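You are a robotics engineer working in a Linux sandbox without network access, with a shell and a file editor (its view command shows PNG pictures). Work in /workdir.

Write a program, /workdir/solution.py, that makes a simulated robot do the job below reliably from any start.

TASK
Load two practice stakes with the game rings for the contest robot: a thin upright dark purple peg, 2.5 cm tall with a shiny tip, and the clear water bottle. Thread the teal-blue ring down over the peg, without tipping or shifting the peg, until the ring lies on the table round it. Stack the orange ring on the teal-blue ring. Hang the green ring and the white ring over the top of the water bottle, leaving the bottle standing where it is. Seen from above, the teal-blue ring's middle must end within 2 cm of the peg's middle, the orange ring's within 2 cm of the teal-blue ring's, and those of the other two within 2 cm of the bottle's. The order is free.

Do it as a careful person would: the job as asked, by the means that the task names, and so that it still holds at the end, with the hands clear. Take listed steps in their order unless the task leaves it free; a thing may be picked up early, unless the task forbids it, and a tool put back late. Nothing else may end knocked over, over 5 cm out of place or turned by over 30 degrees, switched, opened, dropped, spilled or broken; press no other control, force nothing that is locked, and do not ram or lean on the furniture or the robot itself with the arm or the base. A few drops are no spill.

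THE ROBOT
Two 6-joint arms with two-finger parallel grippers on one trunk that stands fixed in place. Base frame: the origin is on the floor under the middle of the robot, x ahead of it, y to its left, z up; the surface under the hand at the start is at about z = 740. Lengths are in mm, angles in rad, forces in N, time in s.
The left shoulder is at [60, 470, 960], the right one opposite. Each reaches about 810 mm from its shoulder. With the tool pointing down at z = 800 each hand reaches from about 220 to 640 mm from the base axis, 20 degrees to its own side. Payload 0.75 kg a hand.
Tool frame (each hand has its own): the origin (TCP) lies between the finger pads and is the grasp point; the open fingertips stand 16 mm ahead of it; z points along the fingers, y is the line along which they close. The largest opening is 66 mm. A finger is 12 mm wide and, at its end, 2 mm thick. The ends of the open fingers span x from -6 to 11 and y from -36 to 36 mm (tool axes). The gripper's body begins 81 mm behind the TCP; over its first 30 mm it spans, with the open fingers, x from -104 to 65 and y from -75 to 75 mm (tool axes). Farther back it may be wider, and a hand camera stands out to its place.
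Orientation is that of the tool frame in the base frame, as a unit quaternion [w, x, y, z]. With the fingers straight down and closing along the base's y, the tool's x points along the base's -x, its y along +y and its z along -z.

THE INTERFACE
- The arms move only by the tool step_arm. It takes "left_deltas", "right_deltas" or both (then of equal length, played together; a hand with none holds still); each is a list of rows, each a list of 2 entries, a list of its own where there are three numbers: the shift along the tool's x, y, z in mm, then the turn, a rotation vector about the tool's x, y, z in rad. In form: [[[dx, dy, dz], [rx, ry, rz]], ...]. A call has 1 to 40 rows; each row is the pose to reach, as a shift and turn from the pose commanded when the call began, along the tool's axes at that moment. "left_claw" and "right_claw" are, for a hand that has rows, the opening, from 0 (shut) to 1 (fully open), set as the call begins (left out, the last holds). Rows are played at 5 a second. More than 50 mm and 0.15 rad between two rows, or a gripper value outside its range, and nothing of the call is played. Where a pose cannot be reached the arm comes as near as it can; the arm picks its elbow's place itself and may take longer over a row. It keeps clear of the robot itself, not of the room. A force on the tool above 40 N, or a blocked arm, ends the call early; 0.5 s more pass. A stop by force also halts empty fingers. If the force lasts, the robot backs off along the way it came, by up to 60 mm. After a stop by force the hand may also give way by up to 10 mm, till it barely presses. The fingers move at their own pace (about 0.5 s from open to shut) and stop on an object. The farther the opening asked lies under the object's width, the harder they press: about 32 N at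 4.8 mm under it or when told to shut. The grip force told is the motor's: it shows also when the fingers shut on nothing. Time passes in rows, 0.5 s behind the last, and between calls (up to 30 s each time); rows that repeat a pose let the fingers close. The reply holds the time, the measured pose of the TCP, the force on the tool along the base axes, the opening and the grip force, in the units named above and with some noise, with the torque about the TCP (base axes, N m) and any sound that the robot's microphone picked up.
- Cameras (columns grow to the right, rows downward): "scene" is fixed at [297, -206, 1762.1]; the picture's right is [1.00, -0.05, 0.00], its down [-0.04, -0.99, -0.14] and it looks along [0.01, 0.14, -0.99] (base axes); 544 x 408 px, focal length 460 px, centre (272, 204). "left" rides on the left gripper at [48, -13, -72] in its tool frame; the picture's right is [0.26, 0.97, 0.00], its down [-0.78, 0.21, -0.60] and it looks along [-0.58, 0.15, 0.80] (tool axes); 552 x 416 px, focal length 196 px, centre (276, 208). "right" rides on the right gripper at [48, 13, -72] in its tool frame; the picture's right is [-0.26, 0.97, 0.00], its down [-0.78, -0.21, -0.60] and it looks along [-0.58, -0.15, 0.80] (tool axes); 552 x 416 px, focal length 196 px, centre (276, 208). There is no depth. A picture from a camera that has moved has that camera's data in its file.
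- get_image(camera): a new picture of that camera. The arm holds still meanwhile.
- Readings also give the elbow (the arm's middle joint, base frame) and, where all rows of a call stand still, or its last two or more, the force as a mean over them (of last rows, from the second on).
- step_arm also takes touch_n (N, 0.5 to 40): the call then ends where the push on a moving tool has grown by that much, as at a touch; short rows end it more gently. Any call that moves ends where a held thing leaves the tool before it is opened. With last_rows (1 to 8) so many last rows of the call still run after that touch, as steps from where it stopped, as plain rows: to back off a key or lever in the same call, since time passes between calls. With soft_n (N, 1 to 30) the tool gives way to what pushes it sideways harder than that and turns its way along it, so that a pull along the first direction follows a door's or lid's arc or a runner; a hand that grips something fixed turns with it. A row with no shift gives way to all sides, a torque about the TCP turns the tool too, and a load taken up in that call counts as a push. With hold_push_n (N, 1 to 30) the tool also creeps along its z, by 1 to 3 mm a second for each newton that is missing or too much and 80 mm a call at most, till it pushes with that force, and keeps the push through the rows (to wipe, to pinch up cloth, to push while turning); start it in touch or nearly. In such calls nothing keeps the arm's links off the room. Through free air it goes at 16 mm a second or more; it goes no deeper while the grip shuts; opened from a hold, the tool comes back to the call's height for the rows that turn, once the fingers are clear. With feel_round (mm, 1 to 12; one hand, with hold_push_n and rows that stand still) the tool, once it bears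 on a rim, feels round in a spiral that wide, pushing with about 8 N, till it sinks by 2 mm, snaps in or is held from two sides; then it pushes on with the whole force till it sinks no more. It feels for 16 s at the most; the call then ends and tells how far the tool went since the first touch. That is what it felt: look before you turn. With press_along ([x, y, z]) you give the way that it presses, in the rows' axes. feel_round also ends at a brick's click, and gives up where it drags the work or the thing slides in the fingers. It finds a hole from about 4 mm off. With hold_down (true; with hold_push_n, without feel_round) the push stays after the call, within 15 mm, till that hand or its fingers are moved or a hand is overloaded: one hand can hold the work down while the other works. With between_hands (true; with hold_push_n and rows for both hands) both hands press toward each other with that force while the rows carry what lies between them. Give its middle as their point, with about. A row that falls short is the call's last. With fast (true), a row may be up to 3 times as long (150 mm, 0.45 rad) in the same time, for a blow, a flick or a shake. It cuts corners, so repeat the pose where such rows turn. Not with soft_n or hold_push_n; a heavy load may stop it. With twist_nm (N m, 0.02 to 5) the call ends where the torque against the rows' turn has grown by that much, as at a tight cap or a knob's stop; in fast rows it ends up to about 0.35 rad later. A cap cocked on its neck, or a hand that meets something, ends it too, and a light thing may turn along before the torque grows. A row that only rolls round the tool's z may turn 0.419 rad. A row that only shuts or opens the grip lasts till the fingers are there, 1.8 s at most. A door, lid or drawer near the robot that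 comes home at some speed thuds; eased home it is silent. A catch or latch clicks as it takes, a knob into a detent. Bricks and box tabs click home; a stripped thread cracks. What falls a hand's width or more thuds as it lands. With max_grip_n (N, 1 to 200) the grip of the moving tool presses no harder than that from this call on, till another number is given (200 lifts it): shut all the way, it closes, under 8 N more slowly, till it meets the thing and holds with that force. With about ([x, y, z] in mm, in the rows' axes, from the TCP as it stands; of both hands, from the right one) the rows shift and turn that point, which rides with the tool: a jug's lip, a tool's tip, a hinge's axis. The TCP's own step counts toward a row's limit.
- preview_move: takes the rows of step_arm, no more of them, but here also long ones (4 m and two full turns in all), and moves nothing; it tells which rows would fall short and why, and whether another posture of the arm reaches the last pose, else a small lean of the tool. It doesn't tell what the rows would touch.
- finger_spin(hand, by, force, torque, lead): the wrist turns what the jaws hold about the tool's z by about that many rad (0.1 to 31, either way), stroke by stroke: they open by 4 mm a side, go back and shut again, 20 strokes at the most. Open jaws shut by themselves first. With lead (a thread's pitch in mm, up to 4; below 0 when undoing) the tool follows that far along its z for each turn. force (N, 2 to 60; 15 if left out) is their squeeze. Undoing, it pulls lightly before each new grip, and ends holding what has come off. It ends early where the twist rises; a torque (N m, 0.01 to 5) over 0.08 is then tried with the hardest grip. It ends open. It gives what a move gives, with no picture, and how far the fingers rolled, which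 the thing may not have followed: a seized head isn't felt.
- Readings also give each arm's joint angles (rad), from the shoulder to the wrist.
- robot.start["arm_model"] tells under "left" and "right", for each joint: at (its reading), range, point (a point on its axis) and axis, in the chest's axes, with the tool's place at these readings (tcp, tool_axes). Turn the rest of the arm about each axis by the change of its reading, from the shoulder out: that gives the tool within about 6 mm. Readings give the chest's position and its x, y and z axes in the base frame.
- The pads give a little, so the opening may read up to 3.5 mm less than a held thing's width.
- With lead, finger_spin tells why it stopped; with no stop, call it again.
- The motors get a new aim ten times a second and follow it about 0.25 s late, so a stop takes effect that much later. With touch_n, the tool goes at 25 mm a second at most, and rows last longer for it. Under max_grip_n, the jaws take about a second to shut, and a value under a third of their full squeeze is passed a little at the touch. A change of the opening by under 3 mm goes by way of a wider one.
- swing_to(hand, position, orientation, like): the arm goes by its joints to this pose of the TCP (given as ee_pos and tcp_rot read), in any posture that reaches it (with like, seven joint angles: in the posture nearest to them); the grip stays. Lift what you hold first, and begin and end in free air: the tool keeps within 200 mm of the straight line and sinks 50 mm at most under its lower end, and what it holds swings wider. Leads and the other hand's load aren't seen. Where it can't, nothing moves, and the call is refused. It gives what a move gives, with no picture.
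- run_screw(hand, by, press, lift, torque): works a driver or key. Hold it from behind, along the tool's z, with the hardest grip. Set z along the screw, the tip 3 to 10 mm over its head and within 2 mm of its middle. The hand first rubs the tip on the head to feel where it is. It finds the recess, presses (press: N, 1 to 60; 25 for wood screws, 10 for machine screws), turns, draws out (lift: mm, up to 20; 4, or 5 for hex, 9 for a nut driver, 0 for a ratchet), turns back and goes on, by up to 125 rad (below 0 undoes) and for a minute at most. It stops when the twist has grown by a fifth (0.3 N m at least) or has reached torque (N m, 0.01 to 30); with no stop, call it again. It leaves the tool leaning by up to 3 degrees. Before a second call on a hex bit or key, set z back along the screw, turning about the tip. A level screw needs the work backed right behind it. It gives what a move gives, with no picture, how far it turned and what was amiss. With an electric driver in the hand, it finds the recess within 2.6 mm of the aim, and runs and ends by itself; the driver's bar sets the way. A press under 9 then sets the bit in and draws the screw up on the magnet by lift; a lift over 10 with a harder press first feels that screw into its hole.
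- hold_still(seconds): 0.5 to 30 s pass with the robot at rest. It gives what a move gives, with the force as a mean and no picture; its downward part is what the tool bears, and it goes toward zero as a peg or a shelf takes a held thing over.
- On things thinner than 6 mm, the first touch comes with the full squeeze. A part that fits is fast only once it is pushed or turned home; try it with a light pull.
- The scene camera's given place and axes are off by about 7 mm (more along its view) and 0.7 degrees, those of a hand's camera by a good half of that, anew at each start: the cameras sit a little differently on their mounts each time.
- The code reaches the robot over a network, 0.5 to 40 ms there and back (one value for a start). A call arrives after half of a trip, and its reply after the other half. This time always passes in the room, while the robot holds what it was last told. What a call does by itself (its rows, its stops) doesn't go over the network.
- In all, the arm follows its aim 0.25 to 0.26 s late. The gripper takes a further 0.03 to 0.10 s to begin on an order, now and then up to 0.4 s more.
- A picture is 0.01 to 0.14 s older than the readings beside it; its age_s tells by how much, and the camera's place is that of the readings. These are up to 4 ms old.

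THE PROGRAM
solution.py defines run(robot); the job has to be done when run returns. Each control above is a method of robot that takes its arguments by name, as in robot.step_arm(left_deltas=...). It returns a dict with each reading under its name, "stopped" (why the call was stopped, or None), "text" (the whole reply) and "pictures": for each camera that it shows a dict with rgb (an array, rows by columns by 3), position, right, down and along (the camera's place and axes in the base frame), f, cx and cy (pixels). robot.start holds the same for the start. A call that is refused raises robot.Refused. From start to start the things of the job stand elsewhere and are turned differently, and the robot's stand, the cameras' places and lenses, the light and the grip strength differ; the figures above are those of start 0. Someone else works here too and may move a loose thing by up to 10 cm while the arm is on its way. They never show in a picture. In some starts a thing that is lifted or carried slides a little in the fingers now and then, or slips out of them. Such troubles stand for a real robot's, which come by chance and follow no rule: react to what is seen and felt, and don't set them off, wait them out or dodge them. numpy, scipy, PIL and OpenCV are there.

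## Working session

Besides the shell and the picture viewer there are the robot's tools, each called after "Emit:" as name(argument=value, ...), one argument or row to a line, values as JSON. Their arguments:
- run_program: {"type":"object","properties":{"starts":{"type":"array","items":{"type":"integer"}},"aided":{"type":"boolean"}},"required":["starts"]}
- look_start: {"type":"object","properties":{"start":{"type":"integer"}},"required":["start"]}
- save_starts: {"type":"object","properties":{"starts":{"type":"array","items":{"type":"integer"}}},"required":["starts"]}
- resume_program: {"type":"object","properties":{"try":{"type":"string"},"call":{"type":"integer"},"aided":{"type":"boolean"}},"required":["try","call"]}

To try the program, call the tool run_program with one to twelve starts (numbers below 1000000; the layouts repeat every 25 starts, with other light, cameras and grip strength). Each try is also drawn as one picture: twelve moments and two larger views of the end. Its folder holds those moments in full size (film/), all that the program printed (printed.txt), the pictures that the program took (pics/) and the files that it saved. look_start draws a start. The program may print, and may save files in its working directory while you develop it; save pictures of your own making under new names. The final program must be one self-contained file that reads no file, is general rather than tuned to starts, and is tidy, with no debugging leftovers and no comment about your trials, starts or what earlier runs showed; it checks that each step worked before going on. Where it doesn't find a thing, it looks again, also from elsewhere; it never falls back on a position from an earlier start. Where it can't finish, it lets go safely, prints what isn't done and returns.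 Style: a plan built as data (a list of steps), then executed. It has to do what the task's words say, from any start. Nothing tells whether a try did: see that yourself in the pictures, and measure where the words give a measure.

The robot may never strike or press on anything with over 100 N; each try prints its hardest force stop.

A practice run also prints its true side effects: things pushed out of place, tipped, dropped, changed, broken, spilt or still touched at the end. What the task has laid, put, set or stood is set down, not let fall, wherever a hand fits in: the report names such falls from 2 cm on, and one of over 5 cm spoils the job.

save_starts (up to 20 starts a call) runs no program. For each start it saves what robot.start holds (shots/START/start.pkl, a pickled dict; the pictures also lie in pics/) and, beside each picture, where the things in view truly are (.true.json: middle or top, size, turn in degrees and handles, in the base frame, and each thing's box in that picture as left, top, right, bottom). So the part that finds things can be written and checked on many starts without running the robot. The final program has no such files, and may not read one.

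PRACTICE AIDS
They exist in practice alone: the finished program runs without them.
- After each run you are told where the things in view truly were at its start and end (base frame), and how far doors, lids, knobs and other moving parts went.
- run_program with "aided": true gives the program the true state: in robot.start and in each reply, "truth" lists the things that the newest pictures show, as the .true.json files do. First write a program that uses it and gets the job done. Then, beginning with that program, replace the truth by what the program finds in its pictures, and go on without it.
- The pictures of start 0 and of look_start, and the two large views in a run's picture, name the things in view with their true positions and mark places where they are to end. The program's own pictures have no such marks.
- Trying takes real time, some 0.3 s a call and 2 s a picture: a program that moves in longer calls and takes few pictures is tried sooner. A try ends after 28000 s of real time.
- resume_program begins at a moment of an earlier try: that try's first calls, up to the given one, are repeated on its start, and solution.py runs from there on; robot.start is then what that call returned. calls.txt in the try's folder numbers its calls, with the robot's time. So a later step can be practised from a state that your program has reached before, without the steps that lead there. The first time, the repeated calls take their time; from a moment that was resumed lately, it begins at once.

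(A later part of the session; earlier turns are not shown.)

```bash
cd /workdir && cat dev/p2_arm.py
```

```text
# ------------------------------------------------------------------------------ moving

Pose = namedtuple("Pose", "position axes")


class Trouble(Exception):
    """A part of the job did not work as meant."""


class NoWay(Trouble):
    """A hand cannot get to a pose; nothing has moved."""


def about(axis, angles):
    """Rotations about a coordinate axis, one for each angle."""
    return turn(np.reshape(angles, (-1, 1)) * np.eye(3)[axis])


def eased(count):
    """Shares of a way that start and end gently."""
    time = np.arange(1, count + 1) / count
    return 0.3 * time + 0.7 * time ** 2 * (3 - 2 * time)


def raised(pose, up=0.0, back=0.0):
    """A pose shifted upward and backward along its fingers."""
    return Pose(pose.position + up * UP - back * pose.axes[..., 2], pose.axes)


def picture_axes(picture):
    return np.array([picture[key] for key in ("right", "down", "along")])


class SceneCamera:
    """The fixed camera. Its errors are a shift and a turn."""

    ERROR_SPREAD = np.array([8.0, 8.0, 10.0, 0.012, 0.012, 0.012])
    ERROR_DRIFT = np.zeros(6)
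    name = "scene"

    def __init__(self, robot, arms):
        self.robot, self.arms, self.given = robot, arms, robot.start["pictures"]["scene"]
        self.errors = np.zeros(6)

    def camera(self, errors):
        return self.given["position"] + errors[:3], picture_axes(self.given) @ turn(errors[3:])

    def view(self, picture):
        """The picture with its place in the base frame and the arms masked."""
        view = View(picture, *self.camera(self.errors))
        for arm in self.arms:
            middles, radii = arm.body(arm.joints, arm.held)
            view.hide_balls(middles[0], radii)
        return view


class Arm:
    """One arm: its geometry, its readings, its gripper and its camera.

    Joints are listed as turret, shoulder, elbow, forearm roll, wrist bend and hand roll.
    Its errors are the angles by which the joints truly stand beyond their readings.
    """

    ERROR_SPREAD = np.array([0.035, 0.012, 0.012, 0.08, 0.025, 0.04])
    ERROR_DRIFT = np.array([0.0015, 0.001, 0.001, 0.002, 0.002, 0.002])
    PARKINGS = np.array([[0.0, -0.45, 1.75, 0.0, 1.8, 0.0], [0.0, -1.0, 2.2, 0.0, 1.6, 0.0],
                         [0.8, -0.8, 2.1, 0.0, 1.6, 0.0], [-0.8, -0.8, 2.1, 0.0, 1.6, 0.0]])

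    def __init__(self, robot, name, readings):
        self.robot, self.name, self.readings = robot, name, readings
        self.side = 1 if name == "right" else -1  # the side of the tool's y that has the camera
        model = robot.start["arm_model"][name]
        points = np.array(model["point"])
        upper = points[3] - points[1]
        self.shoulder = points[1] + robot.start["chest position"]
        self.upper = np.linalg.norm(upper)
        self.crank = np.arcsin(np.linalg.norm(upper[:2]) / self.upper) * np.sign(upper[0]) - model["at"][1]
        self.forearm = np.linalg.norm(points[5] - points[3])
        self.hand = np.linalg.norm(model["tcp"] - points[5])
        self.limits = np.delete(np.array(model["range"]), 2, 0)
        self.limits[4, 0] = 0.15  # never through the straight wrist
        self.errors = np.zeros(6)
        self.slack = np.zeros(6)  # how far the command is ahead of each joint
        self.held = None  # the ring in the fingers, in tool axes
        self.parking = self.find_parking(View(robot.start["pictures"]["scene"]))
        picture = robot.start["pictures"][name]
        position, axes = self.pose
        self.given_mount = (picture["position"] - position) @ axes, picture_axes(picture) @ axes
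        self.mount, self.mount_share = self.given_mount, 0.0
        self.find_camera(picture)

    @property
    def read_joints(self):
        w, x, y, z = self.readings[self.name + "_tcp_rot"]
        axes = Rotation.from_quat([x, y, z, w]).as_matrix()
        return self.inverse(Pose(np.array(self.readings[self.name + "_ee_pos"]), axes))[0][0]

    @property
    def joints(self):
        return self.read_joints + self.errors

    @property
    def pose(self):
        return self.pose_at(self.joints)

    @property
    def gap(self):
        return self.readings[self.name + "_finger_gap"]

    @property
    def is_parked(self):
        return np.abs(self.joints - self.parking).max() < 0.25

    def forward(self, joints):
        """Tool poses and elbow places for rows of joint angles."""
        turret, shoulder, elbow, roll, bend, spin = np.atleast_2d(joints).T
        upper = about(2, turret) @ about(1, shoulder + self.crank)
        forearm = about(2, turret) @ about(1, shoulder + elbow)
        axes = forearm @ about(2, roll) @ about(1, bend) @ about(2, spin)
        elbows = self.shoulder + self.upper * upper[:, :, 2]
        positions = elbows + self.forearm * forearm[:, :, 2] + self.hand * axes[:, :, 2]
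        return Pose(positions, axes), elbows

    def pose_at(self, joints):
        (positions, axes), _ = self.forward(joints)
        return Pose(positions[0], axes[0])

    def inverse(self, poses):
        """Joint angles for tool poses, and the angle left to the nearest limit (below 0: out of reach)."""
        axes = poses.axes.reshape(-1, 3, 3)
        wrists = poses.position.reshape(-1, 3) - self.hand * axes[:, :, 2] - self.shoulder
        turret = np.arctan2(wrists[:, 1], wrists[:, 0])
        stretch = np.linalg.norm(wrists, axis=1)
        slope = np.arccos(wrists[:, 2] / stretch)

        def corner(near, far):
            return np.arccos(np.clip((near ** 2 + stretch ** 2 - far ** 2) / (2 * near * stretch), -1, 1))

        shoulder = slope - corner(self.upper, self.forearm) - self.crank
        forearm = slope + corner(self.forearm, self.upper)
        rest = np.swapaxes(about(2, turret) @ about(1, forearm), 1, 2) @ axes
        joints = np.column_stack([turret, shoulder, forearm - shoulder,
                                  np.arctan2(rest[:, 1, 2], rest[:, 0, 2]),
                                  np.arccos(np.clip(rest[:, 2, 2], -1, 1)),
                                  np.arctan2(rest[:, 2, 1], -rest[:, 2, 0])])
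        read = joints - self.errors
        room = np.minimum(read - self.limits[:, 0], self.limits[:, 1] - read).min(1)
        return joints, np.minimum(room, (self.upper + self.forearm - 4 - stretch) / 100)

    def line(self, begin, end, pace):
        """Joint rows along a straight line, or None where it leaves the arm's reach."""
        rotvec = Rotation.from_matrix(end.axes @ begin.axes.T).as_rotvec()
        way = end.position - begin.position
        rows = max(np.linalg.norm(way) / pace, np.linalg.norm(rotvec) / 0.07)
        shares = eased(int(rows) + 1)[:, None]
        joints, room = self.inverse(Pose(begin.position + shares * way, turn(shares * rotvec) @ begin.axes))
        jump = np.abs(np.diff(np.vstack([self.inverse(begin)[0], joints]), axis=0)).max()
        return joints if room.min() > -0.02 and jump < 1.0 else None

    def swing(self, begin, end, pace):
        """Joint rows between two postures."""
        poses, _ = self.forward(begin + np.linspace(0, 1, 12)[:, None] * (end - begin))
        length = np.linalg.norm(np.diff(poses.position, axis=0), axis=1).sum()
        angle = Rotation.from_matrix(poses.axes[1:] @ np.swapaxes(poses.axes[:-1], 1, 2)).magnitude().sum()
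        return begin + eased(int(max(length / pace, angle / 0.1)) + 1)[:, None] * (end - begin)

    def step(self, rows, **options):
        try:
            reply = self.robot.step_arm(**{self.name + "_deltas": rows}, **options)
        except self.robot.Refused as refusal:
            raise Trouble(f"the {self.name} hand's move was refused: {refusal}")
        self.readings.update(reply)
        if reply["stopped"]:
            self.slack[:] = 0
            raise Trouble(f"the {self.name} hand was stopped: {reply['stopped']}")

    def follow(self, path, lead=1.0):
        """Move along joint rows, leading each joint by (a share of) the play that its friction causes."""
        path = path - self.errors
        while len(path):
            begin = before = self.read_joints
            slack = self.slack
            last = base = self.pose_at(begin + slack)
            rows = []
            while len(path) and len(rows) < 30:
                goal, path = path[0], path[1:]
                reach = apart(self.pose_at(goal).position, self.shoulder)
                play = np.array([0.0025, 4e-5 * reach, 0.006, 0.003, 0.004, 0.004])
                led = np.clip(slack + 12 * (goal - before), -lead * play, lead * play)
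                slack = np.where((led - slack) * (goal - before) > 0, led, np.clip(slack, -play, play))
                aim = self.pose_at(goal + slack)
                rows += self.rows_between(base, last, aim)
                before, last = goal, aim
            self.step(rows[:38] + rows[-1:] * (0 if len(path) else 2))
            now = self.read_joints
            sliding = (np.abs(slack) > 0.99 * lead * play) & ((now - begin) * np.sign(slack) > 0.003)
            self.slack = np.where(sliding, slack, np.clip(slack + before - now, -play, play))

    @staticmethod
    def rows_between(base, begin, end):
        """Rows from one aim to the next, as shifts and turns from a base pose."""
        way = end.position - begin.position
        rotvec = Rotation.from_matrix(end.axes @ begin.axes.T).as_rotvec()
        count = int(max(np.linalg.norm(way) / 45, np.linalg.norm(rotvec) / 0.14)) + 1
        rows = []
        for share in np.arange(1, count + 1) / count:
            shift = (begin.position + share * way - base.position) @ base.axes
            turned = Rotation.from_matrix(base.axes.T @ turn(share * rotvec) @ begin.axes).as_rotvec()
            rows.append([shift.tolist(), turned.tolist()])
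        return rows

    def move(self, goal, pace=8.0, within=(np.inf, np.inf)):
        """Go straight to a pose, and correct until the tool is near enough: sideways and in height."""
        for lead in (1.0, 0.9, 0.8, 0.7):
            path = self.line(self.pose, goal, pace)
            if path is None:
                raise NoWay(f"the {self.name} hand cannot reach {np.round(goal.position)}")
            self.follow(path, lead)
            miss = self.pose.position - goal.position
            trace(" move", self.name, goal.position, "err", miss, self.readings[self.name + "_wrist_force"])  #DBG
            if abs(miss[2]) < within[1]:
                if np.linalg.norm(miss[:2]) < within[0]:
                    return
                goal = raised(goal, up=miss[2])
        if np.linalg.norm(miss[:2]) > within[0] + 5 or abs(miss[2]) > within[1] + 6:
            raise Trouble(f"the {self.name} hand stays {np.linalg.norm(miss):.0f} mm off its aim")

    def withdraw(self, goal):
        """Go straight toward a pose as far as the arm's reach allows."""
        begin = self.pose
        for share in (1.0, 0.6, 0.3):
            path = self.line(begin, Pose(begin.position + share * (goal.position - begin.position), goal.axes), 6.0)
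            if path is not None:
                return self.follow(path)

    def set_gap(self, gap):
        self.step([[[0.0] * 3, [0.0] * 3]] * 4, **{self.name + "_claw": gap / FULL_GAP})

    def find_parking(self, scene):
        """The resting posture that hides least of the table from the fixed camera."""
        xs, ys = np.arange(230.0, 620.0, 30.0), np.arange(-360.0, 380.0, 30.0)
        table = scene.project(np.stack(np.meshgrid(xs, ys, [TABLE]), -1).reshape(1, -1, 3))

        def in_sight(posture):
            middles, radii = self.body(posture)
            scene.clear[:] = 1
            scene.hide_balls(middles[0], 1.3 * radii)
            return round(sample(scene.clear, table).mean(), 1)

        return max(self.PARKINGS * [-self.side, 1, 1, 1, 1, 1], key=in_sight)

    def find_camera(self, picture):
        """Locate the camera against the fingertips, and keep the best fit so far."""
        fit = find_mount(View(picture, *self.given_mount), self.gap)
        if fit.share > max(self.mount_share, 0.5):
            self.mount, self.mount_share = fit.value, fit.share
        trace(" mount", self.name, fit.share, fit.value[0])  #DBG

    def camera(self, errors):
        position, axes = self.pose_at(self.read_joints + errors)
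        return position + axes @ self.mount[0], self.mount[1] @ axes.T

    def view(self, picture):
        """The hand camera's picture with its place in the base frame and the fingers masked."""
        view = View(picture, *self.camera(self.errors))
        position, axes = self.pose
        for hull in finger_hulls(self.gap):
            view.hide(position + hull @ axes.T)
        return view

    def in_sight(self, poses, points):
        """For each of some poses, the share of some points that the camera sees past the hand and its load."""
        view = self.view(self.robot.start["pictures"][self.name])
        if self.held is not None:
            view.hide_ring(self.in_base(self.held))
        position, axes = self.pose
        from_here = position + (points - poses.position[:, None]) @ poses.axes @ axes.T
        return sample(view.clear, view.project(from_here)).mean(1)

    def in_tool(self, ring):
        position, axes = self.pose
        return Ring((ring.centre - position) @ axes, ring.normal @ axes)

    def in_base(self, ring):
        position, axes = self.pose
        return Ring(position + axes @ ring.centre, axes @ ring.normal)

    def make_grip(self, lean, tip):
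        """Where a ring sits in tool axes when the hand leans away from its middle and tips sideways."""
        normal = np.array([np.sin(tip) * np.cos(lean), self.side * np.sin(lean), -np.cos(tip) * np.cos(lean)])
        depth = (TUBE_RADIUS - 1 - (TUBE_RADIUS + 2.6) * np.sin(lean) - 5 * abs(np.sin(tip))) / -normal[2]
        return Ring(np.array([2.7, 0, FINGERTIP - depth]) + RING_RADIUS * self.inward(normal), normal)

    def inward(self, normal):
        """In tool axes, the way from the fingers to the middle of a ring with this normal."""
        return unit(self.side * (np.array([0.0, 1.0, 0.0]) - normal[1] * normal))

    def pose_for(self, grip, centre, heading, normal=UP):
        """The pose that has a gripped ring at a place, its middle lying toward the heading."""
        inward = self.inward(grip.normal)
        level = np.array([inward, np.cross(grip.normal, inward), grip.normal])
        axes = turn_between(UP, normal) @ about(2, heading) @ level
        axes = axes if np.ndim(heading) else axes[0]
        return Pose(centre - axes @ grip.centre, axes)

    def body(self, joints, carried=None):
        """Balls that cover the hand, its load and the forearm: middles for each posture, and radii."""
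        balls = [(50, 13 * self.side, -80, 20), (-55, 0, -115, 28), (-88, 0, -112, 34),
                 (0, 0, -140, 38), (0, 0, -200, 45)]
        for side in (-1, 1):
            balls += [(2, 22 * side, 10, 6), (0, 28 * side, -12, 13), (0, 36 * side, -40, 23),
                      (0, 50 * side, -95, 30), (0, 17 * side, -95, 30)]
        if carried is not None:
            balls += [(*point, TUBE_RADIUS) for point in carried.centre + RING_RADIUS * circle(10, carried.normal)]
        balls = np.array(balls, float)
        (positions, axes), elbows = self.forward(joints)
        hand = positions[:, None] + balls[:, :3] @ np.swapaxes(axes, 1, 2)
        shares = np.linspace(0.2, 1.0, 5)[:, None]
        forearm = hand[:, 4:5] + shares * (elbows[:, None] - hand[:, 4:5])
        return np.concatenate([hand, forearm], 1), np.concatenate([balls[:, 3], [38, 38, 38, 45, 50]])
```

```bash
cd /workdir && cat dev/p3_room.py
```

```text
# ------------------------------------------------------------------------------ keeping track

class Map:
    """A Kalman filter over the errors of all cameras and the places of all things."""

    SURPRISE = 30.0  # squared misfit, in standard deviations, at which a thing counts as moved

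    def __init__(self, eyes):
        spreads = np.concatenate([eye.ERROR_SPREAD for eye in eyes] + [np.zeros(3 * len(LEVELS))])
        self.state, self.covariance = np.zeros(len(spreads)), np.diag(spreads ** 2)
        self.slots = {eye.name: 6 * k + np.arange(6) for k, eye in enumerate(eyes)}
        self.slots.update({name: 6 * len(eyes) + 3 * k + np.arange(3) for k, name in enumerate(LEVELS)})
        self.eyes, self.known = eyes, set()
        self.normals = {}  # of the rings that do not lie flat on the table

    def __contains__(self, name):
        return name in self.known

    def __getitem__(self, name):
        if name not in self.known:
            raise Trouble(f"the {TITLES[name]} is lost")
        return self.state[self.slots[name]]

    def ring(self, name):
        return Ring(self[name], self.normals.get(name, UP))

    def forget(self, name):
        self.known.discard(name)

    def put(self, name, place, doubt, normal=None):
        """Start anew with a thing's place. With a normal it is a ring that is off the table."""
        slot = self.slots[name]
        self.normals.pop(name, None)
        if normal is not None:
            self.normals[name] = normal
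        self.state[slot] = [*place[:2], LEVELS[name] if normal is None else place[2]]
        self.covariance[slot] = self.covariance[:, slot] = 0
        self.covariance[slot, slot] = np.square([doubt, doubt, 1.0 if normal is None else doubt])
        self.known.add(name)

    def shift(self, name, way):
        self.state[self.slots[name]] += way

    def drift(self, eye):
        """Allow for errors that change from one posture to the next."""
        slot = self.slots[eye.name]
        self.covariance[slot, slot] += eye.ERROR_DRIFT ** 2

    def observe(self, eye, view, name, fit):
        """Take in a sighting; returns whether it could be made to agree with the rest."""
        point, normal = fit.value if name in RINGS else (fit.value, None)
        if name in self.known:
            self.covariance[self.slots[name][:2], self.slots[name][:2]] += 0.5
            if self.update(eye, view, name, fit):
                return True
        before = self.state.copy(), self.covariance.copy(), set(self.known), dict(self.normals)
        sure = name in RINGS and fit.share > 0.75 and np.linalg.norm(point - view.origin) < 280
        for lying in [None, normal] if sure else [None]:
            self.put(name, point, 100.0, lying)
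            if self.update(eye, view, name, fit):
                trace(" anew", name, self[name], lying)  #DBG
                return True
        self.state, self.covariance, self.known, self.normals = before
        return False

    def update(self, eye, view, name, fit):
        point, normal = fit.value if name in RINGS else (fit.value, None)
        flat = normal is not None and name not in self.normals
        distance, sight = np.linalg.norm(point - view.origin), unit(point - view.origin)
        depth_doubt = {"peg": 300.0, "bottle": 2.0 + (distance / 120) ** 3}.get(name, 1.0 + (distance / 190) ** 3)
        size = 5 if flat else 3
        noise = 4 * fit.covariance[:size, :size]
        noise[:3, :3] += (0.5 + distance / 350) ** 2 * np.eye(3) + depth_doubt ** 2 * np.outer(sight, sight)
        noise[3:, 3:] += (0.012 + (distance / 1400) ** 2) ** 2 * np.eye(size - 3)
        noise *= (1 + 4 * (1 - fit.share)) ** 2

        def misfit(x):
            origin, axes = eye.camera(x[:6])
            turned = view.axes.T @ axes
            miss = (x[6:] - origin) @ turned.T - (point - view.origin)
            return np.append(miss, -(normal @ turned)[:2]) if flat else miss

        slot = np.concatenate([self.slots[eye.name], self.slots[name]])
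        x = prior = self.state[slot]
        for _ in range(3):
            miss = misfit(x)
            slope = np.column_stack([(misfit(x + nudge) - miss) / 1e-4 for nudge in 1e-4 * np.eye(9)])
            miss = miss + slope @ (prior - x)
            link = self.covariance[:, slot] @ slope.T
            weight = np.linalg.inv(slope @ link[slot] + noise)
            change = -link @ weight @ miss
            x = prior + change[slot]
        trace(f"  {eye.name[0]} {name} d{distance:.0f} s{fit.share:.2f} n{fit.count} chi{miss @ weight @ miss:.0f}", x[6:], off_true(name, x[6:]))  #DBG
        if miss @ weight @ miss > self.SURPRISE:
            return False
        self.state = self.state + change
        self.covariance = self.covariance - link @ weight @ link.T
        for each in self.eyes:
            each.errors = self.state[self.slots[each.name]]
        if name in self.normals and distance < 280:
            self.normals[name] = normal
        return True


# ------------------------------------------------------------------------------ planning

# Boxes that the arms keep out of: their own base plate, the desk lamp's shade, and the tall
# things along the back of the table.
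KEEP_OUT = np.array([[[-300, -620, 785], [180, 620, 835]],
                     [[535, 395, 1030], [900, 900, 1500]],
                     [[680, -900, 740], [1200, 900, 1030]]], float)
HEADINGS = np.radians(np.arange(-180, 180, 10.0))
CLUTTER_HEIGHT = 25.0
SAFE = 45.0  # clearance beyond which more brings no gain
UNFIT = 50.0  # cost from which a pose is not used


class Planner:
    """Chooses poses and ways that keep the arms clear of the things on the map."""

    def __init__(self, things):
        self.things = things

    def balls(self, ignore):
        balls = [(0, 0, 0, 0)]
        for name in self.things.known - set(ignore):
            place = self.things[name]
            if name == "bottle":
                balls += [(*(place - UP * depth), BOTTLE_RADIUS + 3) for depth in range(75, 210, 25)]
                balls += [(*(place - UP * 12), 21), (*(place - UP * 42), 26)]
            elif name == "peg":
                balls.append((*(place + UP * 12), 18))
            else:
                balls += [(*point, TUBE_RADIUS) for point in place + RING_RADIUS * circle(10)]
        return np.array(balls, float)

    def clearance(self, arm, joints, ignore=(), carried=None, at_work=False):
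        """The least distance between the arm and anything known, for each posture.

        At work, the fingers and their load may come down to the table.
        """
        middles, radii = arm.body(joints, carried)
        balls = self.balls(ignore)
        gaps = (cdist(middles.reshape(-1, 3), balls[:, :3]) - balls[:, 3]).min(1).reshape(middles.shape[:2])
        for low, high in KEEP_OUT:
            beyond = np.maximum(low - middles, middles - high)
            gaps = np.minimum(gaps, np.linalg.norm(np.maximum(beyond, 0), axis=2) + np.minimum(beyond.max(2), 0))
        above_clutter = middles[..., 2] - TABLE - CLUTTER_HEIGHT
        gaps = np.minimum(gaps, np.where(at_work & (radii < 25), np.inf, above_clutter))
        return (gaps - radii).min(1)

    def costs(self, arm, stations, ignore, carried=None):
        """How unfit each heading is at the worst of some stations: out of reach, near a limit or a thing."""
        costs, spins = [], []
        for poses in stations:
            joints, room = arm.inverse(poses)
            clearance = self.clearance(arm, joints, ignore, carried, at_work=True)
            costs.append(12 * ramp(clearance, SAFE, 0) ** 2 + 4 * ramp(room, 0.3, 0) ** 2 + 0.4 * joints[:, 3] ** 2
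                         + UNFIT * ((room < 0.03) | (clearance < 3)))
            spins.append(joints[:, 5])
        return np.max(costs, 0) + UNFIT * (np.ptp(spins, axis=0) > 1.5)

    def pick_costs(self, arm, grip, name):
        """Cost of taking a ring from each heading; a leaning one is best taken by its high side."""
        ring = self.things.ring(name)
        poses = arm.pose_for(grip, ring.centre, HEADINGS, ring.normal)
        stations = poses, raised(poses, back=40), raised(poses, up=70, back=40)
        return self.costs(arm, stations, [name]) + 0.3 * (poses.position[:, 2].max() - poses.position[:, 2])

    def place_costs(self, arm, grip, seat, name=None):
        """Cost of bringing a ring down to a seat from each heading."""
        poses = arm.pose_for(grip, seat.centre, HEADINGS)
        stations = poses, raised(poses, up=40, back=40), raised(poses, up=seat.depth + 35)
        return self.costs(arm, stations, [*seat.touches, name], grip)

    def vantages(self, arm, name, pose):
        """Poses at and round a given one from which the hand camera sees a thing, the best first."""
        steps = np.arange(-140.0, 141.0, 20.0)
        shifts = np.stack(np.meshgrid(steps, steps, [0.0, 45.0, 90.0]), -1).reshape(-1, 3)
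        poses = Pose(pose.position + shifts, np.tile(pose.axes, (len(shifts), 1, 1)))
        shape = {"peg": 12 * UP + rims((24, 0)), "bottle": rims((24, 0), (24, -20))}.get(name, rims((50, 0), (25, 0)))
        costs = (self.costs(arm, [poses], [], arm.held) + np.linalg.norm(shifts, axis=1) / 20
                 + 30 * (1 - arm.in_sight(poses, self.things[name] + shape)))
        while costs.min() < UNFIT:
            best = costs.argmin()
            yield Pose(poses.position[best], pose.axes)
            costs[np.linalg.norm(shifts - shifts[best], axis=1) < 90] = UNFIT

    def route(self, arm, goal):
        """Joint rows to a posture by the lowest clear way: up, across and down.

        Close to its ends the way may be as tight as they are; away from them it has to get wider.
        """
        ends = arm.pose, arm.pose_at(goal)
        at_ends = self.clearance(arm, np.array([arm.joints, goal]), carried=arm.held) - 3
        best, best_margin = None, -np.inf
        for height, pull in product((0, 860, 920, 980, 1050, 1100), (0, 70, 140)):
            tops = []
            for position, axes in ends:
                inward = unit((arm.shoulder - position) * [1, 1, 0])
                tops.append(Pose(position + max(height - position[2], 0) * UP
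                                 + inward * np.clip(apart(position, arm.shoulder) - 380, 0, pull), axes))
            up, down = arm.line(ends[0], tops[0], 20), arm.line(tops[1], ends[1], 20)
            if up is None or down is None:
                continue
            path = np.vstack([up, arm.swing(up[-1], arm.inverse(tops[1])[0][0], 22), down])
            positions = arm.forward(path)[0].position
            wanted = np.min([least + 0.3 * apart(positions, end.position) for least, end in zip(at_ends, ends)], 0)
            clearance = self.clearance(arm, path, carried=arm.held)
            margin = (clearance - np.minimum(wanted, SAFE)).min()
            if margin > best_margin + 1 and clearance.min() >= min(*at_ends, 5):
                best, best_margin = path, margin
            if best_margin >= 0:
                break
        trace(" route", arm.name, height, pull, best_margin, at_ends.min())  #DBG
        if best is None:
            raise NoWay(f"the {arm.name} hand has no clear way")
        return best
```

```bash
cd /workdir && cat dev/p4_job.py
```

```text
# ------------------------------------------------------------------------------ the job

Step = namedtuple("Step", "ring stake after")
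PLAN = [Step("teal", "peg", after=None),
        Step("orange", "peg", after="teal"),
        Step("green", "bottle", after=None),
        Step("white", "bottle", after=None)]

# Where a ring's middle is let go, how far under the stake's top that is, the thing that is
# watched on the way down, and the things that the hand may come close to there.
Seat = namedtuple("Seat", "centre depth guide touches")

ROUNDS = 3
TRIES = 2  # of a step in each round
LEANS, TIPS = (0.42, 0.55, 0.66), (0.0, 0.25, -0.25, 0.5)
PICK_GAP, RELEASE_GAP = 42.0, 31.0
HELD_GAPS = (19.0, 30.0)
HANG_DEPTH = 47.0  # under the lid's top: the inner finger just clears the bottle's shoulder
CENTRED = 14.0
ROOM_FOR_RING = 2 * (RING_RADIUS + TUBE_RADIUS) + 5
SURVEY = {"left": [(330, 150), (470, 120), (450, 330), (290, 340)],
          "right": [(330, -120), (470, -120), (450, -330), (290, -340)]}


class Job:
    def __init__(self, robot):
        self.robot = robot
        readings = dict(robot.start)
        self.arms = [Arm(robot, name, readings) for name in ("left", "right")]
        self.scene = SceneCamera(robot, self.arms)
        self.things = Map([self.scene, *self.arms])
        self.planner = Planner(self.things)
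        self.loads = {"peg": [], "bottle": []}  # the rings on each stake, from the bottom up
        self.carried = None  # the name of the ring in a hand
        self.last_view = None
        self.hunches = []  # places where the peg may stand
        self.spots = []  # places where a ring could be laid down

    # Looking

    def look(self, eye, picture=None, strict=True):
        """Take a picture into the map, near things first; returns the names of those that it shows."""
        if picture is None:
            picture = self.robot.get_image(camera=eye.name)["pictures"][eye.name]
        if eye in self.arms and eye.held is None and eye.mount_share < 0.9:
            eye.find_camera(picture)
        view = self.last_view = eye.view(picture)
        if eye in self.arms and eye.held is not None:
            self.see_held(eye, view, strict)
        self.things.drift(eye)
        rings = sorted(set(RINGS) - {self.carried},
                       key=lambda name: (-self.things[name][2] if name in self.things else 0, name))
        seen = set()
        for name in ("bottle", *rings, "peg"):
            if "bottle" in self.things and name != "bottle" and not self.is_high(name):
                view.hide(self.things["bottle"] + BOTTLE)
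            fit = self.sight(view, name)
            if fit is not None and self.things.observe(eye, view, name, fit):
                seen.add(name)
                if name == "bottle":
                    view.hide(fit.value + LID)
                    self.follow_bottle()
                elif name in RINGS:
                    view.hide_ring(fit.value)
                view.origin, view.axes = eye.camera(eye.errors)
        trace(" look", eye.name, sorted(seen), np.degrees(eye.errors) if eye in self.arms else eye.errors * [1, 1, 1, 57, 57, 57])  #DBG
        return seen

    def is_high(self, name):
        return name in self.things and self.things[name][2] > LEVELS["bottle"] - 100

    def sight(self, view, name):
        known = name in self.things
        if name == "bottle":
            return find_lid(view, self.things[name] if known else None)
        if name in RINGS:
            return find_ring(view, name, self.things.ring(name) if known else None)
        if not known:
            self.hunches += peg_hunches(view)[:4]
        return find_peg(view, self.things[name] if known else None)

    def follow_bottle(self):
        """If the bottle has been moved, expect its rings to have gone with it."""
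        for name in self.loads["bottle"]:
            if name in self.things and apart(self.things[name], self.things["bottle"]) > CENTRED:
                self.things.shift(name, (self.things["bottle"] - self.things[name]) * [1, 1, 0])

    def see_held(self, arm, view, strict):
        """Measure how the ring sits in the fingers now, and mask it. If strict, it has to sit well."""
        expected, clear = arm.in_base(arm.held), view.clear.copy()
        if "bottle" in self.things and expected.centre[2] < self.things["bottle"][2]:
            view.hide(self.things["bottle"] + LID)
        fits = [fit_ring(view, self.carried, expected, (10, 10, 10), 0.25, 7.0)]
        if fits[0].share < 0.75:
            fits += [fit_ring(view, self.carried, arm.in_base(arm.make_grip(lean, tip)), (15, 15, 15), 0.4, 10.0)
                     for lean, tip in product((0.15, 0.45, 0.75), (-0.4, 0.0, 0.4))]
        fit = max(fits, key=lambda fit: fit.count * fit.share * (1.2 if fit is fits[0] else 1.0))
        trace(" held", fit.share, fit.count, arm.in_tool(fit.value).centre, arm.in_tool(fit.value).normal * 57.3, off_true(self.carried, fit.value.centre), "gap", arm.gap)  #DBG
        if fit.share > 0.65:
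            arm.held = arm.in_tool(fit.value)
        if strict and not (fit.share > 0.45 and HELD_GAPS[0] < arm.gap < HELD_GAPS[1]):
            raise Trouble(f"the {TITLES[self.carried]} does not sit in the fingers as it should")
        view.clear = clear
        view.hide_ring(arm.in_base(arm.held))

    def seek(self, arm, name, pose, looks=4):
        """Get a close sight of a thing from a pose or, failing that, from round about it."""
        for vantage in islice(self.planner.vantages(arm, name, pose), looks):
            try:
                self.travel(arm, vantage)
            except NoWay:
                continue
            if name in self.look(arm):
                return
        self.things.forget(name)
        raise Trouble(f"the {TITLES[name]} is not to be seen where it was")

    def locate(self, name):
        """Make sure that a thing is on the map: by the fixed camera, else by a sweep of the hands."""
        if self.is_found(name):
            return
        self.overlook()
        for arm in self.arms:
            for x, y in SURVEY[arm.name]:
                if self.is_found(name):
                    return
                try:
                    self.travel(arm, self.watching(arm, np.array([x, y, LEVELS["bottle"] + 70])))
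                except NoWay:
                    continue
                self.look(arm)
        if not self.is_found(name):
            raise Trouble(f"the {TITLES[name]} is nowhere to be seen")

    def is_found(self, name):
        """Whether a thing is on the map. The peg gets there by a close look at its likeliest places."""
        for _ in range(2):
            if name != "peg" or name in self.things or not self.hunches:
                break
            scores, feet = (np.array(column) for column in zip(*self.hunches))
            votes = (cdist(feet, feet) < 35) @ scores ** 2 + scores ** 2
            foot = feet[votes.argmax()]
            trace(" hunch", foot, votes.max(), off_true("peg", foot))  #DBG
            if votes.max() < 0.03:
                break
            self.hunches = [item for item in self.hunches if apart(item[1], foot) > 35]
            self.things.put(name, foot, 15.0)
            arm = min(self.arms, key=lambda arm: apart(arm.shoulder, foot))
            try:
                self.seek(arm, name, self.watching(arm, foot + 110 * UP), looks=2)
            except Trouble as trouble:
                print(trouble)
        return name in self.things

    def watching(self, arm, point):
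        """A handy pose with the fingers near a point and the camera looking down."""
        poses = arm.pose_for(arm.make_grip(LEANS[0], 0.1), point, HEADINGS)
        best = self.planner.costs(arm, [poses], []).argmin()
        return Pose(poses.position[best], poses.axes[best])

    def overlook(self):
        """Take both arms out of the way and look with the fixed camera."""
        for arm in self.arms:
            self.park(arm)
        self.look(self.scene)
        self.spots = list(bare_spots(self.last_view))

    # Moving

    def park(self, arm):
        if not arm.is_parked:
            arm.follow(self.planner.route(arm, arm.parking))

    def travel(self, arm, pose):
        for other in self.arms:
            if other is not arm:
                self.park(other)
        joints, room = arm.inverse(pose)
        if room[0] <= 0:
            raise NoWay(f"the {arm.name} hand cannot reach {np.round(pose.position)}")
        arm.follow(self.planner.route(arm, joints[0]))

    def best_heading(self, costs, what):
        if costs.min() >= UNFIT:
            raise Trouble(f"the hand has no room to {what}")
        return HEADINGS[costs.argmin()]

    def choose(self, name, seats):
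        """The cheapest way to take a ring to one of some seats, as hand, grip and seat; None if there is none."""
        best, least = None, UNFIT
        for arm, lean, tip in product(self.arms, LEANS, TIPS):
            grip = arm.make_grip(lean, tip)
            taking = self.planner.pick_costs(arm, grip, name).min() + 3 * abs(tip) + 12 * (lean - LEANS[0])
            for seat in seats if taking < least else []:
                cost = taking + self.planner.place_costs(arm, grip, seat, name).min()
                if cost < least:
                    best, least = (arm, grip, seat), cost
        trace(" choose", name, least, best and (best[0].name, best[1].normal * 57.3))  #DBG
        return best

    def pick(self, arm, name, grip):
        arm.set_gap(PICK_GAP)
        for _ in range(3):
            ring = self.things.ring(name)
            heading = self.best_heading(self.planner.pick_costs(arm, grip, name), f"take the {TITLES[name]}")
            self.seek(arm, name, raised(arm.pose_for(grip, ring.centre, heading, ring.normal), up=70, back=40))
            if apart(self.things[name], ring.centre) < 20:
                break
        for back in (40, 8, 0):
            ring = self.things.ring(name)
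            pose = raised(arm.pose_for(grip, ring.centre, heading, ring.normal), back=back)
            arm.move(pose, within=(3.0, 6.0 if back > 10 else 3.0))
            if name not in self.look(arm) or np.linalg.norm(self.things[name] - ring.centre) > 10:
                raise Trouble(f"the {TITLES[name]} is no longer where the hand was going")
        ring = self.things.ring(name)
        arm.set_gap(0)
        if not HELD_GAPS[0] < arm.gap < HELD_GAPS[1]:
            arm.set_gap(PICK_GAP)
            raise Trouble(f"the fingers missed the {TITLES[name]}")
        self.things.forget(name)
        self.carried, arm.held = name, grip
        arm.move(raised(arm.pose, up=LEVELS[name] + 65 - min(ring.centre[2], LEVELS[name])))
        self.look(arm)

    def seat_on(self, stake):
        """Where the next ring on a stake is let go."""
        below = self.loads[stake]
        guide = below[-1] if below and stake == "peg" else stake
        top = self.things[stake][2] + (PEG_HEIGHT if stake == "peg" else 0.0)
        if below:
            height = self.things[below[-1]][2] + 2 * TUBE_RADIUS + 1.5
        else:
            height = top - HANG_DEPTH if stake == "bottle" else TABLE + TUBE_RADIUS + 1.0
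        return Seat(np.append(self.things[guide][:2], height), top - height, guide, [stake, *below])

    def table_seats(self, arms, name):
        """Places on the bare table, well away from the peg, those first that one of some hands reaches best."""
        seats = [Seat(spot + UP, 0.0, None, []) for spot in self.spots
                 if "peg" not in self.things or apart(spot, self.things["peg"]) > ROOM_FOR_RING + 15]
        return sorted(seats, key=lambda seat: min(self.ease(arm, seat, name) for arm in arms))

    def ease(self, arm, seat, name):
        """The least cost for a hand of reaching a seat, with the ring that it holds or with any grip."""
        grips = [arm.held] if arm.held else [arm.make_grip(LEANS[0], tip) for tip in TIPS]
        return min(self.planner.place_costs(arm, grip, seat, name).min() for grip in grips)

    def bring(self, arm, stake):
        """Carry the ring to a stake and down over it, watching the stake all the way."""
        for _ in range(3):
            seat = self.seat_on(stake)
            heading = self.best_heading(self.planner.place_costs(arm, arm.held, seat), f"load the {TITLES[stake]}")
            self.seek(arm, seat.guide, raised(arm.pose_for(arm.held, seat.centre, heading), up=seat.depth + 35))
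            if apart(self.seat_on(stake).centre, seat.centre) < 15 and self.thread(arm, stake, heading):
                return
        raise Trouble(f"the ring does not get in line with the {TITLES[stake]}")

    def thread(self, arm, stake, heading):
        """Lower the ring in stages; returns False, with the ring clear again, if it is out of line."""
        seat = self.seat_on(stake)
        ups = sorted({seat.depth + 35, seat.depth + 16, max(seat.depth - 4, 0.0), 0.0}, reverse=True)
        for up in ups:
            centre = seat.centre + up * UP
            if stake == "bottle":  # leave the inner finger its share of the room
                centre = centre - 2.5 * np.array([np.cos(heading), np.sin(heading), 0.0])
            arm.move(arm.pose_for(arm.held, centre, heading), within=(2.5, 5.0 if up else 2.5) if up < ups[0] else (4.0, 9.0))
            if up == ups[0]:
                continue
            self.look(arm)
            seat = self.seat_on(stake)
            ring = arm.in_base(arm.held)
            trace(" thread", up, ring.centre - seat.centre, ring.normal * 57.3, true_of(self.carried), true_of(stake))  #DBG
            in_the_hole = stake != "bottle" or up > seat.depth or shows_lid(self.last_view, self.things[stake])
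            if apart(ring.centre, seat.centre) > 8 or ring.normal[2] < np.cos(0.2) or not in_the_hole:
                arm.move(raised(arm.pose, up=ups[0] - up))
                return False
        return True

    def let_go(self, arm, on_table):
        """Open the fingers a little and draw them out along their own line."""
        name, ring = self.carried, arm.in_base(arm.held)
        arm.set_gap(RELEASE_GAP)
        self.carried = arm.held = None
        self.things.put(name, ring.centre, 8.0, None if on_table else UP)
        arm.withdraw(raised(arm.pose, back=35))

    def set_down(self, arm, seat):
        heading = self.best_heading(self.planner.place_costs(arm, arm.held, seat), "lay the ring down")
        self.travel(arm, raised(arm.pose_for(arm.held, seat.centre, heading), up=65))
        self.look(arm, strict=False)
        arm.move(arm.pose_for(arm.held, seat.centre, heading), within=(5.0, 3.0))
        self.let_go(arm, on_table=True)

    def relocate(self, name, arms):
        """Move a ring to a bare place on the table that one of some hands reaches."""
        self.overlook()
        seats = [seat for seat in self.table_seats(arms, name) if min(self.ease(arm, seat, name) for arm in arms) < 8]
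        way = self.choose(name, sorted(seats, key=lambda seat: abs(seat.centre[1]))[:10])
        if way is None:
            raise Trouble(f"no hand can move the {TITLES[name]} to a better place")
        arm, grip, seat = way
        self.pick(arm, name, grip)
        self.set_down(arm, seat)

    def recover(self):
        """After trouble: draw back, look at the table anew, and lay down what is still held."""
        for arm in self.arms:
            if arm.held is not None:
                arm.set_gap(0)
            if arm.held is not None and arm.gap < HELD_GAPS[0] / 2:
                self.carried = arm.held = None
            if not arm.is_parked:
                arm.withdraw(raised(arm.pose, back=30) if arm.held is None else raised(arm.pose, up=30))
        self.overlook()
        for arm in self.arms:
            for seat in self.table_seats([arm], self.carried)[:1] if arm.held else []:
                self.set_down(arm, seat)

    # The steps

    def holds(self, step):
        """Whether the map has a ring where its step wants it."""
        if step.ring not in self.things or step.stake not in self.things:
            return False
        ring, stake = self.things[step.ring], self.things[step.stake]
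        if step.stake == "bottle":
            return apart(ring, stake) < CENTRED and -90 < ring[2] - stake[2] < 5
        if step.after is None:
            return apart(ring, stake) < CENTRED and ring[2] < TABLE + TUBE_RADIUS + 5
        return (step.after in self.loads[step.stake] and apart(ring, self.things[step.after]) < CENTRED
                and abs(ring[2] - TABLE - 3 * TUBE_RADIUS) < 7)

    def review(self):
        """Bring the list of loaded rings in line with the map."""
        for step in PLAN:
            load = self.loads[step.stake]
            if self.holds(step) and step.ring not in load:
                load.append(step.ring)
            elif not self.holds(step) and step.ring in load:
                load.remove(step.ring)

    def is_done(self, step):
        return step.ring in self.loads[step.stake]

    def make_room(self, step):
        """Take loose rings away from where the first ring is to lie round the peg."""
        for name in RINGS if step.stake == "peg" and step.after is None else []:
            if name != step.ring and name in self.things and name not in self.loads["bottle"]:
                if apart(self.things[name], self.things["peg"]) < ROOM_FOR_RING:
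                    self.relocate(name, self.arms)

    def take(self, step):
        """Get a step's ring into a hand that reaches its stake, if need be by way of the other hand."""
        self.locate(step.ring)
        seat = self.seat_on(step.stake)
        way = self.choose(step.ring, [seat])
        takers = [arm for arm in self.arms if way is None and self.ease(arm, seat, step.ring) < UNFIT]
        if takers:
            self.relocate(step.ring, takers)
            way = self.choose(step.ring, [seat])
        if way is None:
            raise Trouble(f"no hand can take the {TITLES[step.ring]} to the {TITLES[step.stake]}")
        arm, grip, _ = way
        self.pick(arm, step.ring, grip)
        return arm

    def do(self, step):
        trace("STEP", step)  #DBG
        if self.carried:
            raise Trouble(f"the {TITLES[self.carried]} is still in the hand")
        self.locate(step.stake)
        self.make_room(step)
        arm = self.take(step)
        self.bring(arm, step.stake)
        self.let_go(arm, on_table=step.stake == "peg" and step.after is None)
        self.seek(arm, step.ring, raised(arm.pose, up=50))
        trace("LEFT", true_of(step.ring), true_of(step.stake))  #DBG
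        if not self.holds(step):
            raise Trouble(f"the {TITLES[step.ring]} did not stay on the {TITLES[step.stake]}")

    def attempt(self, action, *arguments):
        """Carry out an action; after trouble, tell it and get the hands free again."""
        for action, arguments in ((action, arguments), (self.recover, ()), (self.recover, ())):
            try:
                action(*arguments)
                break
            except Trouble as trouble:
                print("Trouble:", trouble)
                trace("TROUBLE", trouble)  #DBG
        self.review()


def run(robot):
    job = Job(robot)
    for eye in (job.scene, *job.arms):
        job.look(eye, robot.start["pictures"][eye.name])
    job.attempt(job.overlook)
    for _ in range(ROUNDS):
        for step in PLAN:
            for _ in range(TRIES):
                if not job.is_done(step) and step.after in (None, *job.loads[step.stake]):
                    job.attempt(job.do, step)
        job.attempt(job.overlook)
        if all(map(job.is_done, PLAN)):
            print("All four rings are on their stakes.")
            return
    for step in PLAN:
        if not job.is_done(step):
            print(f"Not done: the {TITLES[step.ring]} is not on the {TITLES[step.stake]}.")
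```

```bash
cd /workdir && cat dev/dbg.py dev/faults.py dev/audit.py; ls; ls tries 2>/dev/null | tail -20
```

```text
import pickle
np.set_printoptions(precision=1, suppress=True, linewidth=220)
LOG = []
import sys
TRACE = open("trace.txt", "w") if __name__ != "lib" else sys.stdout


def trace(*a):
    print(f"[{len(LOG)}]", *[round(float(x), 2) if isinstance(x, (float, np.floating)) else x for x in a], file=TRACE, flush=True)


def true_of(name):
    for kind, kw, r in reversed(LOG):
        if r.get("truth"):
            rings = [t for t in r["truth"] if t["name"] == "game ring"]
            if name in RINGS:
                return (np.array(rings[RINGS.index(name)]["centre"]), rings[RINGS.index(name)]["tilt"]) if len(rings) == 4 else [(t["centre"], t["tilt"]) for t in rings]
            t = [t for t in r["truth"] if t["name"][:3] == {"peg": "ste", "bottle": "lid"}[name]]
            return (np.array(t[0]["centre"]), t[0]["tilt"]) if t else None


def off_true(name, place):
    t = true_of(name) if LOG else None
    if not isinstance(t, tuple): return ""
    return f"off {place - t[0] + {'peg': 12.5, 'bottle': -6.5}.get(name, 0.3) * UP}" + (f" tilt {t[1]}" if t[1] else "")


class Recorder:
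    def __init__(self, robot):
        self.r, self.start, self.Refused = robot, robot.start, robot.Refused

    def __getattr__(self, k):
        def call(**kw):
            r = getattr(self.r, k)(**kw)
            LOG.append((k, kw, r))
            return r
        return call


if "run" in globals():
    _run = run

    def run(robot):
        try:
            _run(Recorder(robot))
        finally:
            pickle.dump((robot.start, LOG), open("log.pkl", "wb"))


# Faults injected by hand, for practice only.
SCENES = {0: (297, -206, 1762), 1: (556, -92, 1787), 2: (768, 167, 2074), 3: (523, 206, 1697), 4: (334, 665, 1342), 5: (380, -123, 1873),
          6: (-160, -517, 1418), 7: (155, -648, 1540), 9: (329, -81, 2150), 10: (501, -573, 1462), 11: (518, 152, 2091), 18: (-314, 513, 1339), 20: (-33, 123, 2136)}
FAULTS = {
    0: dict(drop={"teal": (2, .5), "green": (2, .6)}),
    1: dict(drop={"orange": (2, .95), "white": (2, .3)}),
    2: dict(drop={"teal": (1, .6), "green": (2, 1.), "white": (4, .5)}),
    3: dict(early={"teal": (60, 70), "green": (-30, 90)}, stake={"orange": (70, -50), "white": (-60, 70)}),
    5: dict(stake={"teal": (80, 50), "green": (60, -70)}, early={"orange": (20, -95), "white": (60, -60)}),
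    7: dict(late={"teal": (-60, -60), "green": (50, 50)}, late_stake={"teal": (60, -50), "white": (-50, -50)}),
    9: dict(late={"white": (-20, 25), "orange": (10, 14)}, late_stake={"orange": (-22, 20), "green": (20, -22)}),
}
_plain_run = run


def run(robot):
    here = np.array(robot.start["pictures"]["scene"]["position"])
    layout = min(SCENES, key=lambda k: np.linalg.norm(here - SCENES[k]))
    todo = {kind: dict(v) for kind, v in FAULTS.get(layout, {}).items()}
    now = dict(job=None, step=None, count=0)
    follow, do, bring, seek = Arm.follow, Job.do, Job.bring, Job.seek

    def shift(job, kind, names):
        way = todo.get(kind, {}).pop(now["step"].ring, None) if now["step"] else None
        if way:
            trace("FAULT", kind, names, way)
            for name in names:
                if name in job.things:
                    job.things.shift(name, np.array([*way, 0.0]))

    def my_follow(arm, path, *a):
        job = now["job"]
        now["count"] = now["count"] + 1 if arm.held is not None else 0
        spec = todo.get("drop", {}).get(job.carried) if job and arm.held is not None else None
        if spec and now["count"] == spec[0]:
            todo["drop"].pop(job.carried)
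            follow(arm, path[:max(1, int(len(path) * spec[1]))], *a)
            trace("FAULT drop", job.carried, arm.pose.position)
            arm.set_gap(60); arm.set_gap(0)
            raise Trouble("injected slip")
        return follow(arm, path, *a)

    def my_do(job, step):
        now.update(job=job, step=step)
        job.locate(step.stake)
        shift(job, "early", [step.ring])
        return do(job, step)

    def my_bring(job, arm, stake):
        shift(job, "stake", [stake, *job.loads[stake]])
        return bring(job, arm, stake)

    def my_seek(job, arm, name, *a, **k):
        seek(job, arm, name, *a, **k)
        if job.carried:
            shift(job, "late_stake", [now["step"].stake, *job.loads[now["step"].stake]])
        elif now["step"] and name == now["step"].ring and not job.holds(now["step"]) and now.get("seen") == name:
            pass

    pick_move = Arm.move

    def my_move(arm, goal, *a, **k):
        job = now["job"]
        way = todo.get("late", {}).get(now["step"].ring) if job and not job.carried and k.get("within") == (3.0, 6.0) else None
        if way:
            shift(job, "late", [now["step"].ring])
            goal = Pose(goal.position + [*way, 0], goal.axes)
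        return pick_move(arm, goal, *a, **k)

    Arm.follow, Job.do, Job.bring, Job.seek, Arm.move = my_follow, my_do, my_bring, my_seek, my_move
    _plain_run(robot)
import sys,re,glob,pickle,numpy as np
np.set_printoptions(precision=1,suppress=True,linewidth=200)
def vec(s): return np.array([float(x) for x in s.split()])
for d in sorted(sum((glob.glob(f'/workdir/runs/{p}*') for p in sys.argv[1:]),[])):
    T=open(d+'/trace.txt').read().splitlines(); notes=[]; held=[]; clear=[]; errs=[]; shares=[]; thr=[]
    for l in T:
        i=int(l[1:l.index(']')]); b=re.findall(r'\[([-\d\. e]+)\]',l)[1:]
        if ' anew ' in l and i>3: notes.append(f'{i}:anew '+l.split()[2]+('^' if 'None' not in l else ''))
        if 'TROUBLE' in l: notes.append(f'{i}:T')
        if 'FAULT' in l: notes.append(f'{i}:FAULT '+' '.join(l.split()[2:4]))
        if 'STEP' in l: held=[]
        if ' held ' in l:
            h=vec(b[0]),vec(b[1]); shares.append(float(l.split()[2]))
            if held and (np.linalg.norm(h[0]-held[-1][0])>2.5 or np.linalg.norm(h[1]-held[-1][1])>4): notes.append(f'{i}:slide {np.linalg.norm(h[0]-held[-1][0]):.0f}mm/{np.linalg.norm(h[1]-held[-1][1]):.0f}d')
            held.append(h)
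        if ' route ' in l: clear.append(float(l.split()[-2]))
        if ' move ' in l: errs.append(np.abs(vec(b[1])).max())
        if ' thread ' in l: thr.append(np.linalg.norm(vec(b[0])[:2]))
        if ' choose ' in l and float(l.split()[3])>6: notes.append(f'{i}:cost '+l.split()[3])
        m=re.search(r'chi(\d+)',l)
        if m and 12<int(m[1]): notes.append(f'{i}:chi{m[1]} '+' '.join(l.split()[1:3]))
    print(d.split('/')[-1],f'clear {min(clear):.0f} err {max(errs):.1f} heldshare {min(shares,default=0):.2f} thread {max(thr,default=0):.1f}',', '.join(notes)[:400])
dev
pics
runs
shots
solution.py
start0
```

```bash
cd /workdir && python3 dev/audit.py 012 | cut -c1-420; grep -n -B12 -A10 "anew bottle" runs/012_start101/trace.txt | cut -c1-200 | sed -n 20,90p
```

```text
012_start100 clear 0 err 8.4 heldshare 0.87 thread 3.4 19:FAULT drop teal, 21:T, 25:anew teal, 89:FAULT drop green, 91:T, 95:anew green
012_start101 clear 0 err 5.7 heldshare 0.81 thread 15.8 48:FAULT drop orange, 50:T, 54:anew orange, 54:cost 6.57, 97:chi32 r bottle, 97:anew bottle, 100:chi24 r bottle, 125:FAULT drop white, 127:T, 144:anew white, 165:chi25 r bottle
012_start102 clear 3 err 6.6 heldshare 0.86 thread 4.4 
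012_start103 clear 0 err 4.5 heldshare 0.81 thread 3.5 49:FAULT drop orange, 51:T, 55:anew orange, 55:cost 7.69, 59:chi76 r orange, 59:chi75 r orange, 59:anew orange^, 121:FAULT drop white, 123:T, 127:anew white
012_start105 clear 1 err 6.5 heldshare 0.86 thread 4.3 17:FAULT stake ['peg'], 25:T, 63:FAULT early ['orange'], 68:chi697 l orange, 68:anew orange, 104:FAULT stake ['bottle'], 113:T, 117:anew bottle, 148:FAULT early ['white'], 153:chi940 l white, 153:anew white
012_start107 clear 3 err 4.7 heldshare 0.82 thread 3.2 23:slide 2mm/5d
012_start109 clear -7 err 5.3 heldshare 0.81 thread 4.9 47:FAULT drop orange, 49:T, 53:anew orange, 53:cost 6.21, 57:chi62 l orange, 57:chi62 l orange, 57:anew orange^, 57:T, 100:FAULT drop white, 102:T, 106:anew white, 134:cost 7.09, 150:slide 5mm/5d
184-[95]  held 0.81 63 [ 2.3 34.1 25.6] [  0.4  23.  -52.5] off [-8.4 -1.7 -1.1] gap 26.0
185-[95]   r bottle d118 s0.83 n15 chi0 [ 559.3 -285.8  955.7] off [-7.7 -1.8 -0.8]
186-[95]  look right ['bottle'] [ 1.7  0.3  0.  -4.5  1.7 -2.6]
187-[95]  thread 63.0 [-2.4  0.2 61.4] [ 0.1 -0.4 57.3] (array([ 565., -284.,  971.]), 0) (array([ 567., -284.,  950.]), 0)
188-[96]  move right [ 518.8 -303.2  961.3] err [ 0.1 -0.4  1.7] [2.3, 0.5, 6.5]
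189-[97]  held 0.86 54 [ 2.3 34.1 25.6] [  0.3  23.2 -52.4] off [-7.1 -2.1 -0.5] tilt 1 gap 26.0
190-[97]   r bottle d108 s0.94 n15 chi32 [ 561.6 -286.6  956. ] off [-5.4 -2.6 -0.5]
191-[97]   r bottle d108 s0.94 n15 chi0 [ 572.4 -289.4  956. ] off [ 5.4 -5.4 -0.5]
192:[97]  anew bottle [ 572.4 -289.4  956. ] None
193-[97]  look right ['bottle'] [ 1.7  0.3  0.  -4.5  1.7 -2.6]
194-[97]  thread 43.0 [-15.6   2.2  44. ] [ 0.3  0.2 57.3] (array([ 564., -285.,  954.]), 1) (array([ 567., -284.,  950.]), 0)
195-[98]  move right [ 518.8 -303.7 1001.9] err [-1.1 -2.  -0.7] [-1.2, 0.4, -9.8]
196-[98]  route right 0 0 3.0 14.79
197-[100]  held 1.0 78 [ 2.4 34.1 25.4] [  0.4  23.1 -52.4] off [-6.2 -2.1 -1.1] tilt 1 gap 26.0
198-[100]   r bottle d207 s1.00 n48 chi24 [ 562.4 -288.2  957.1] off [-4.6 -4.2  0.6]
199-[100]  look right ['bottle'] [ 1.6  0.3  0.7 -4.6  1.1 -2.5]
200-[101]  move right [ 522.  -305.7 1001.6] err [-0.2  0.3  3.9] [19.9, 5.2, 2.9]
201-[102]  move right [ 522.  -305.7  982.6] err [-0.4  0.8 -1.7] [1.5, 1.1, 6.5]
202-[103]  held 0.87 68 [ 2.3 34.2 25.5] [  0.1  23.4 -52.3] off [-8.3 -3.1 -3.2] tilt 1 gap 25.9
```

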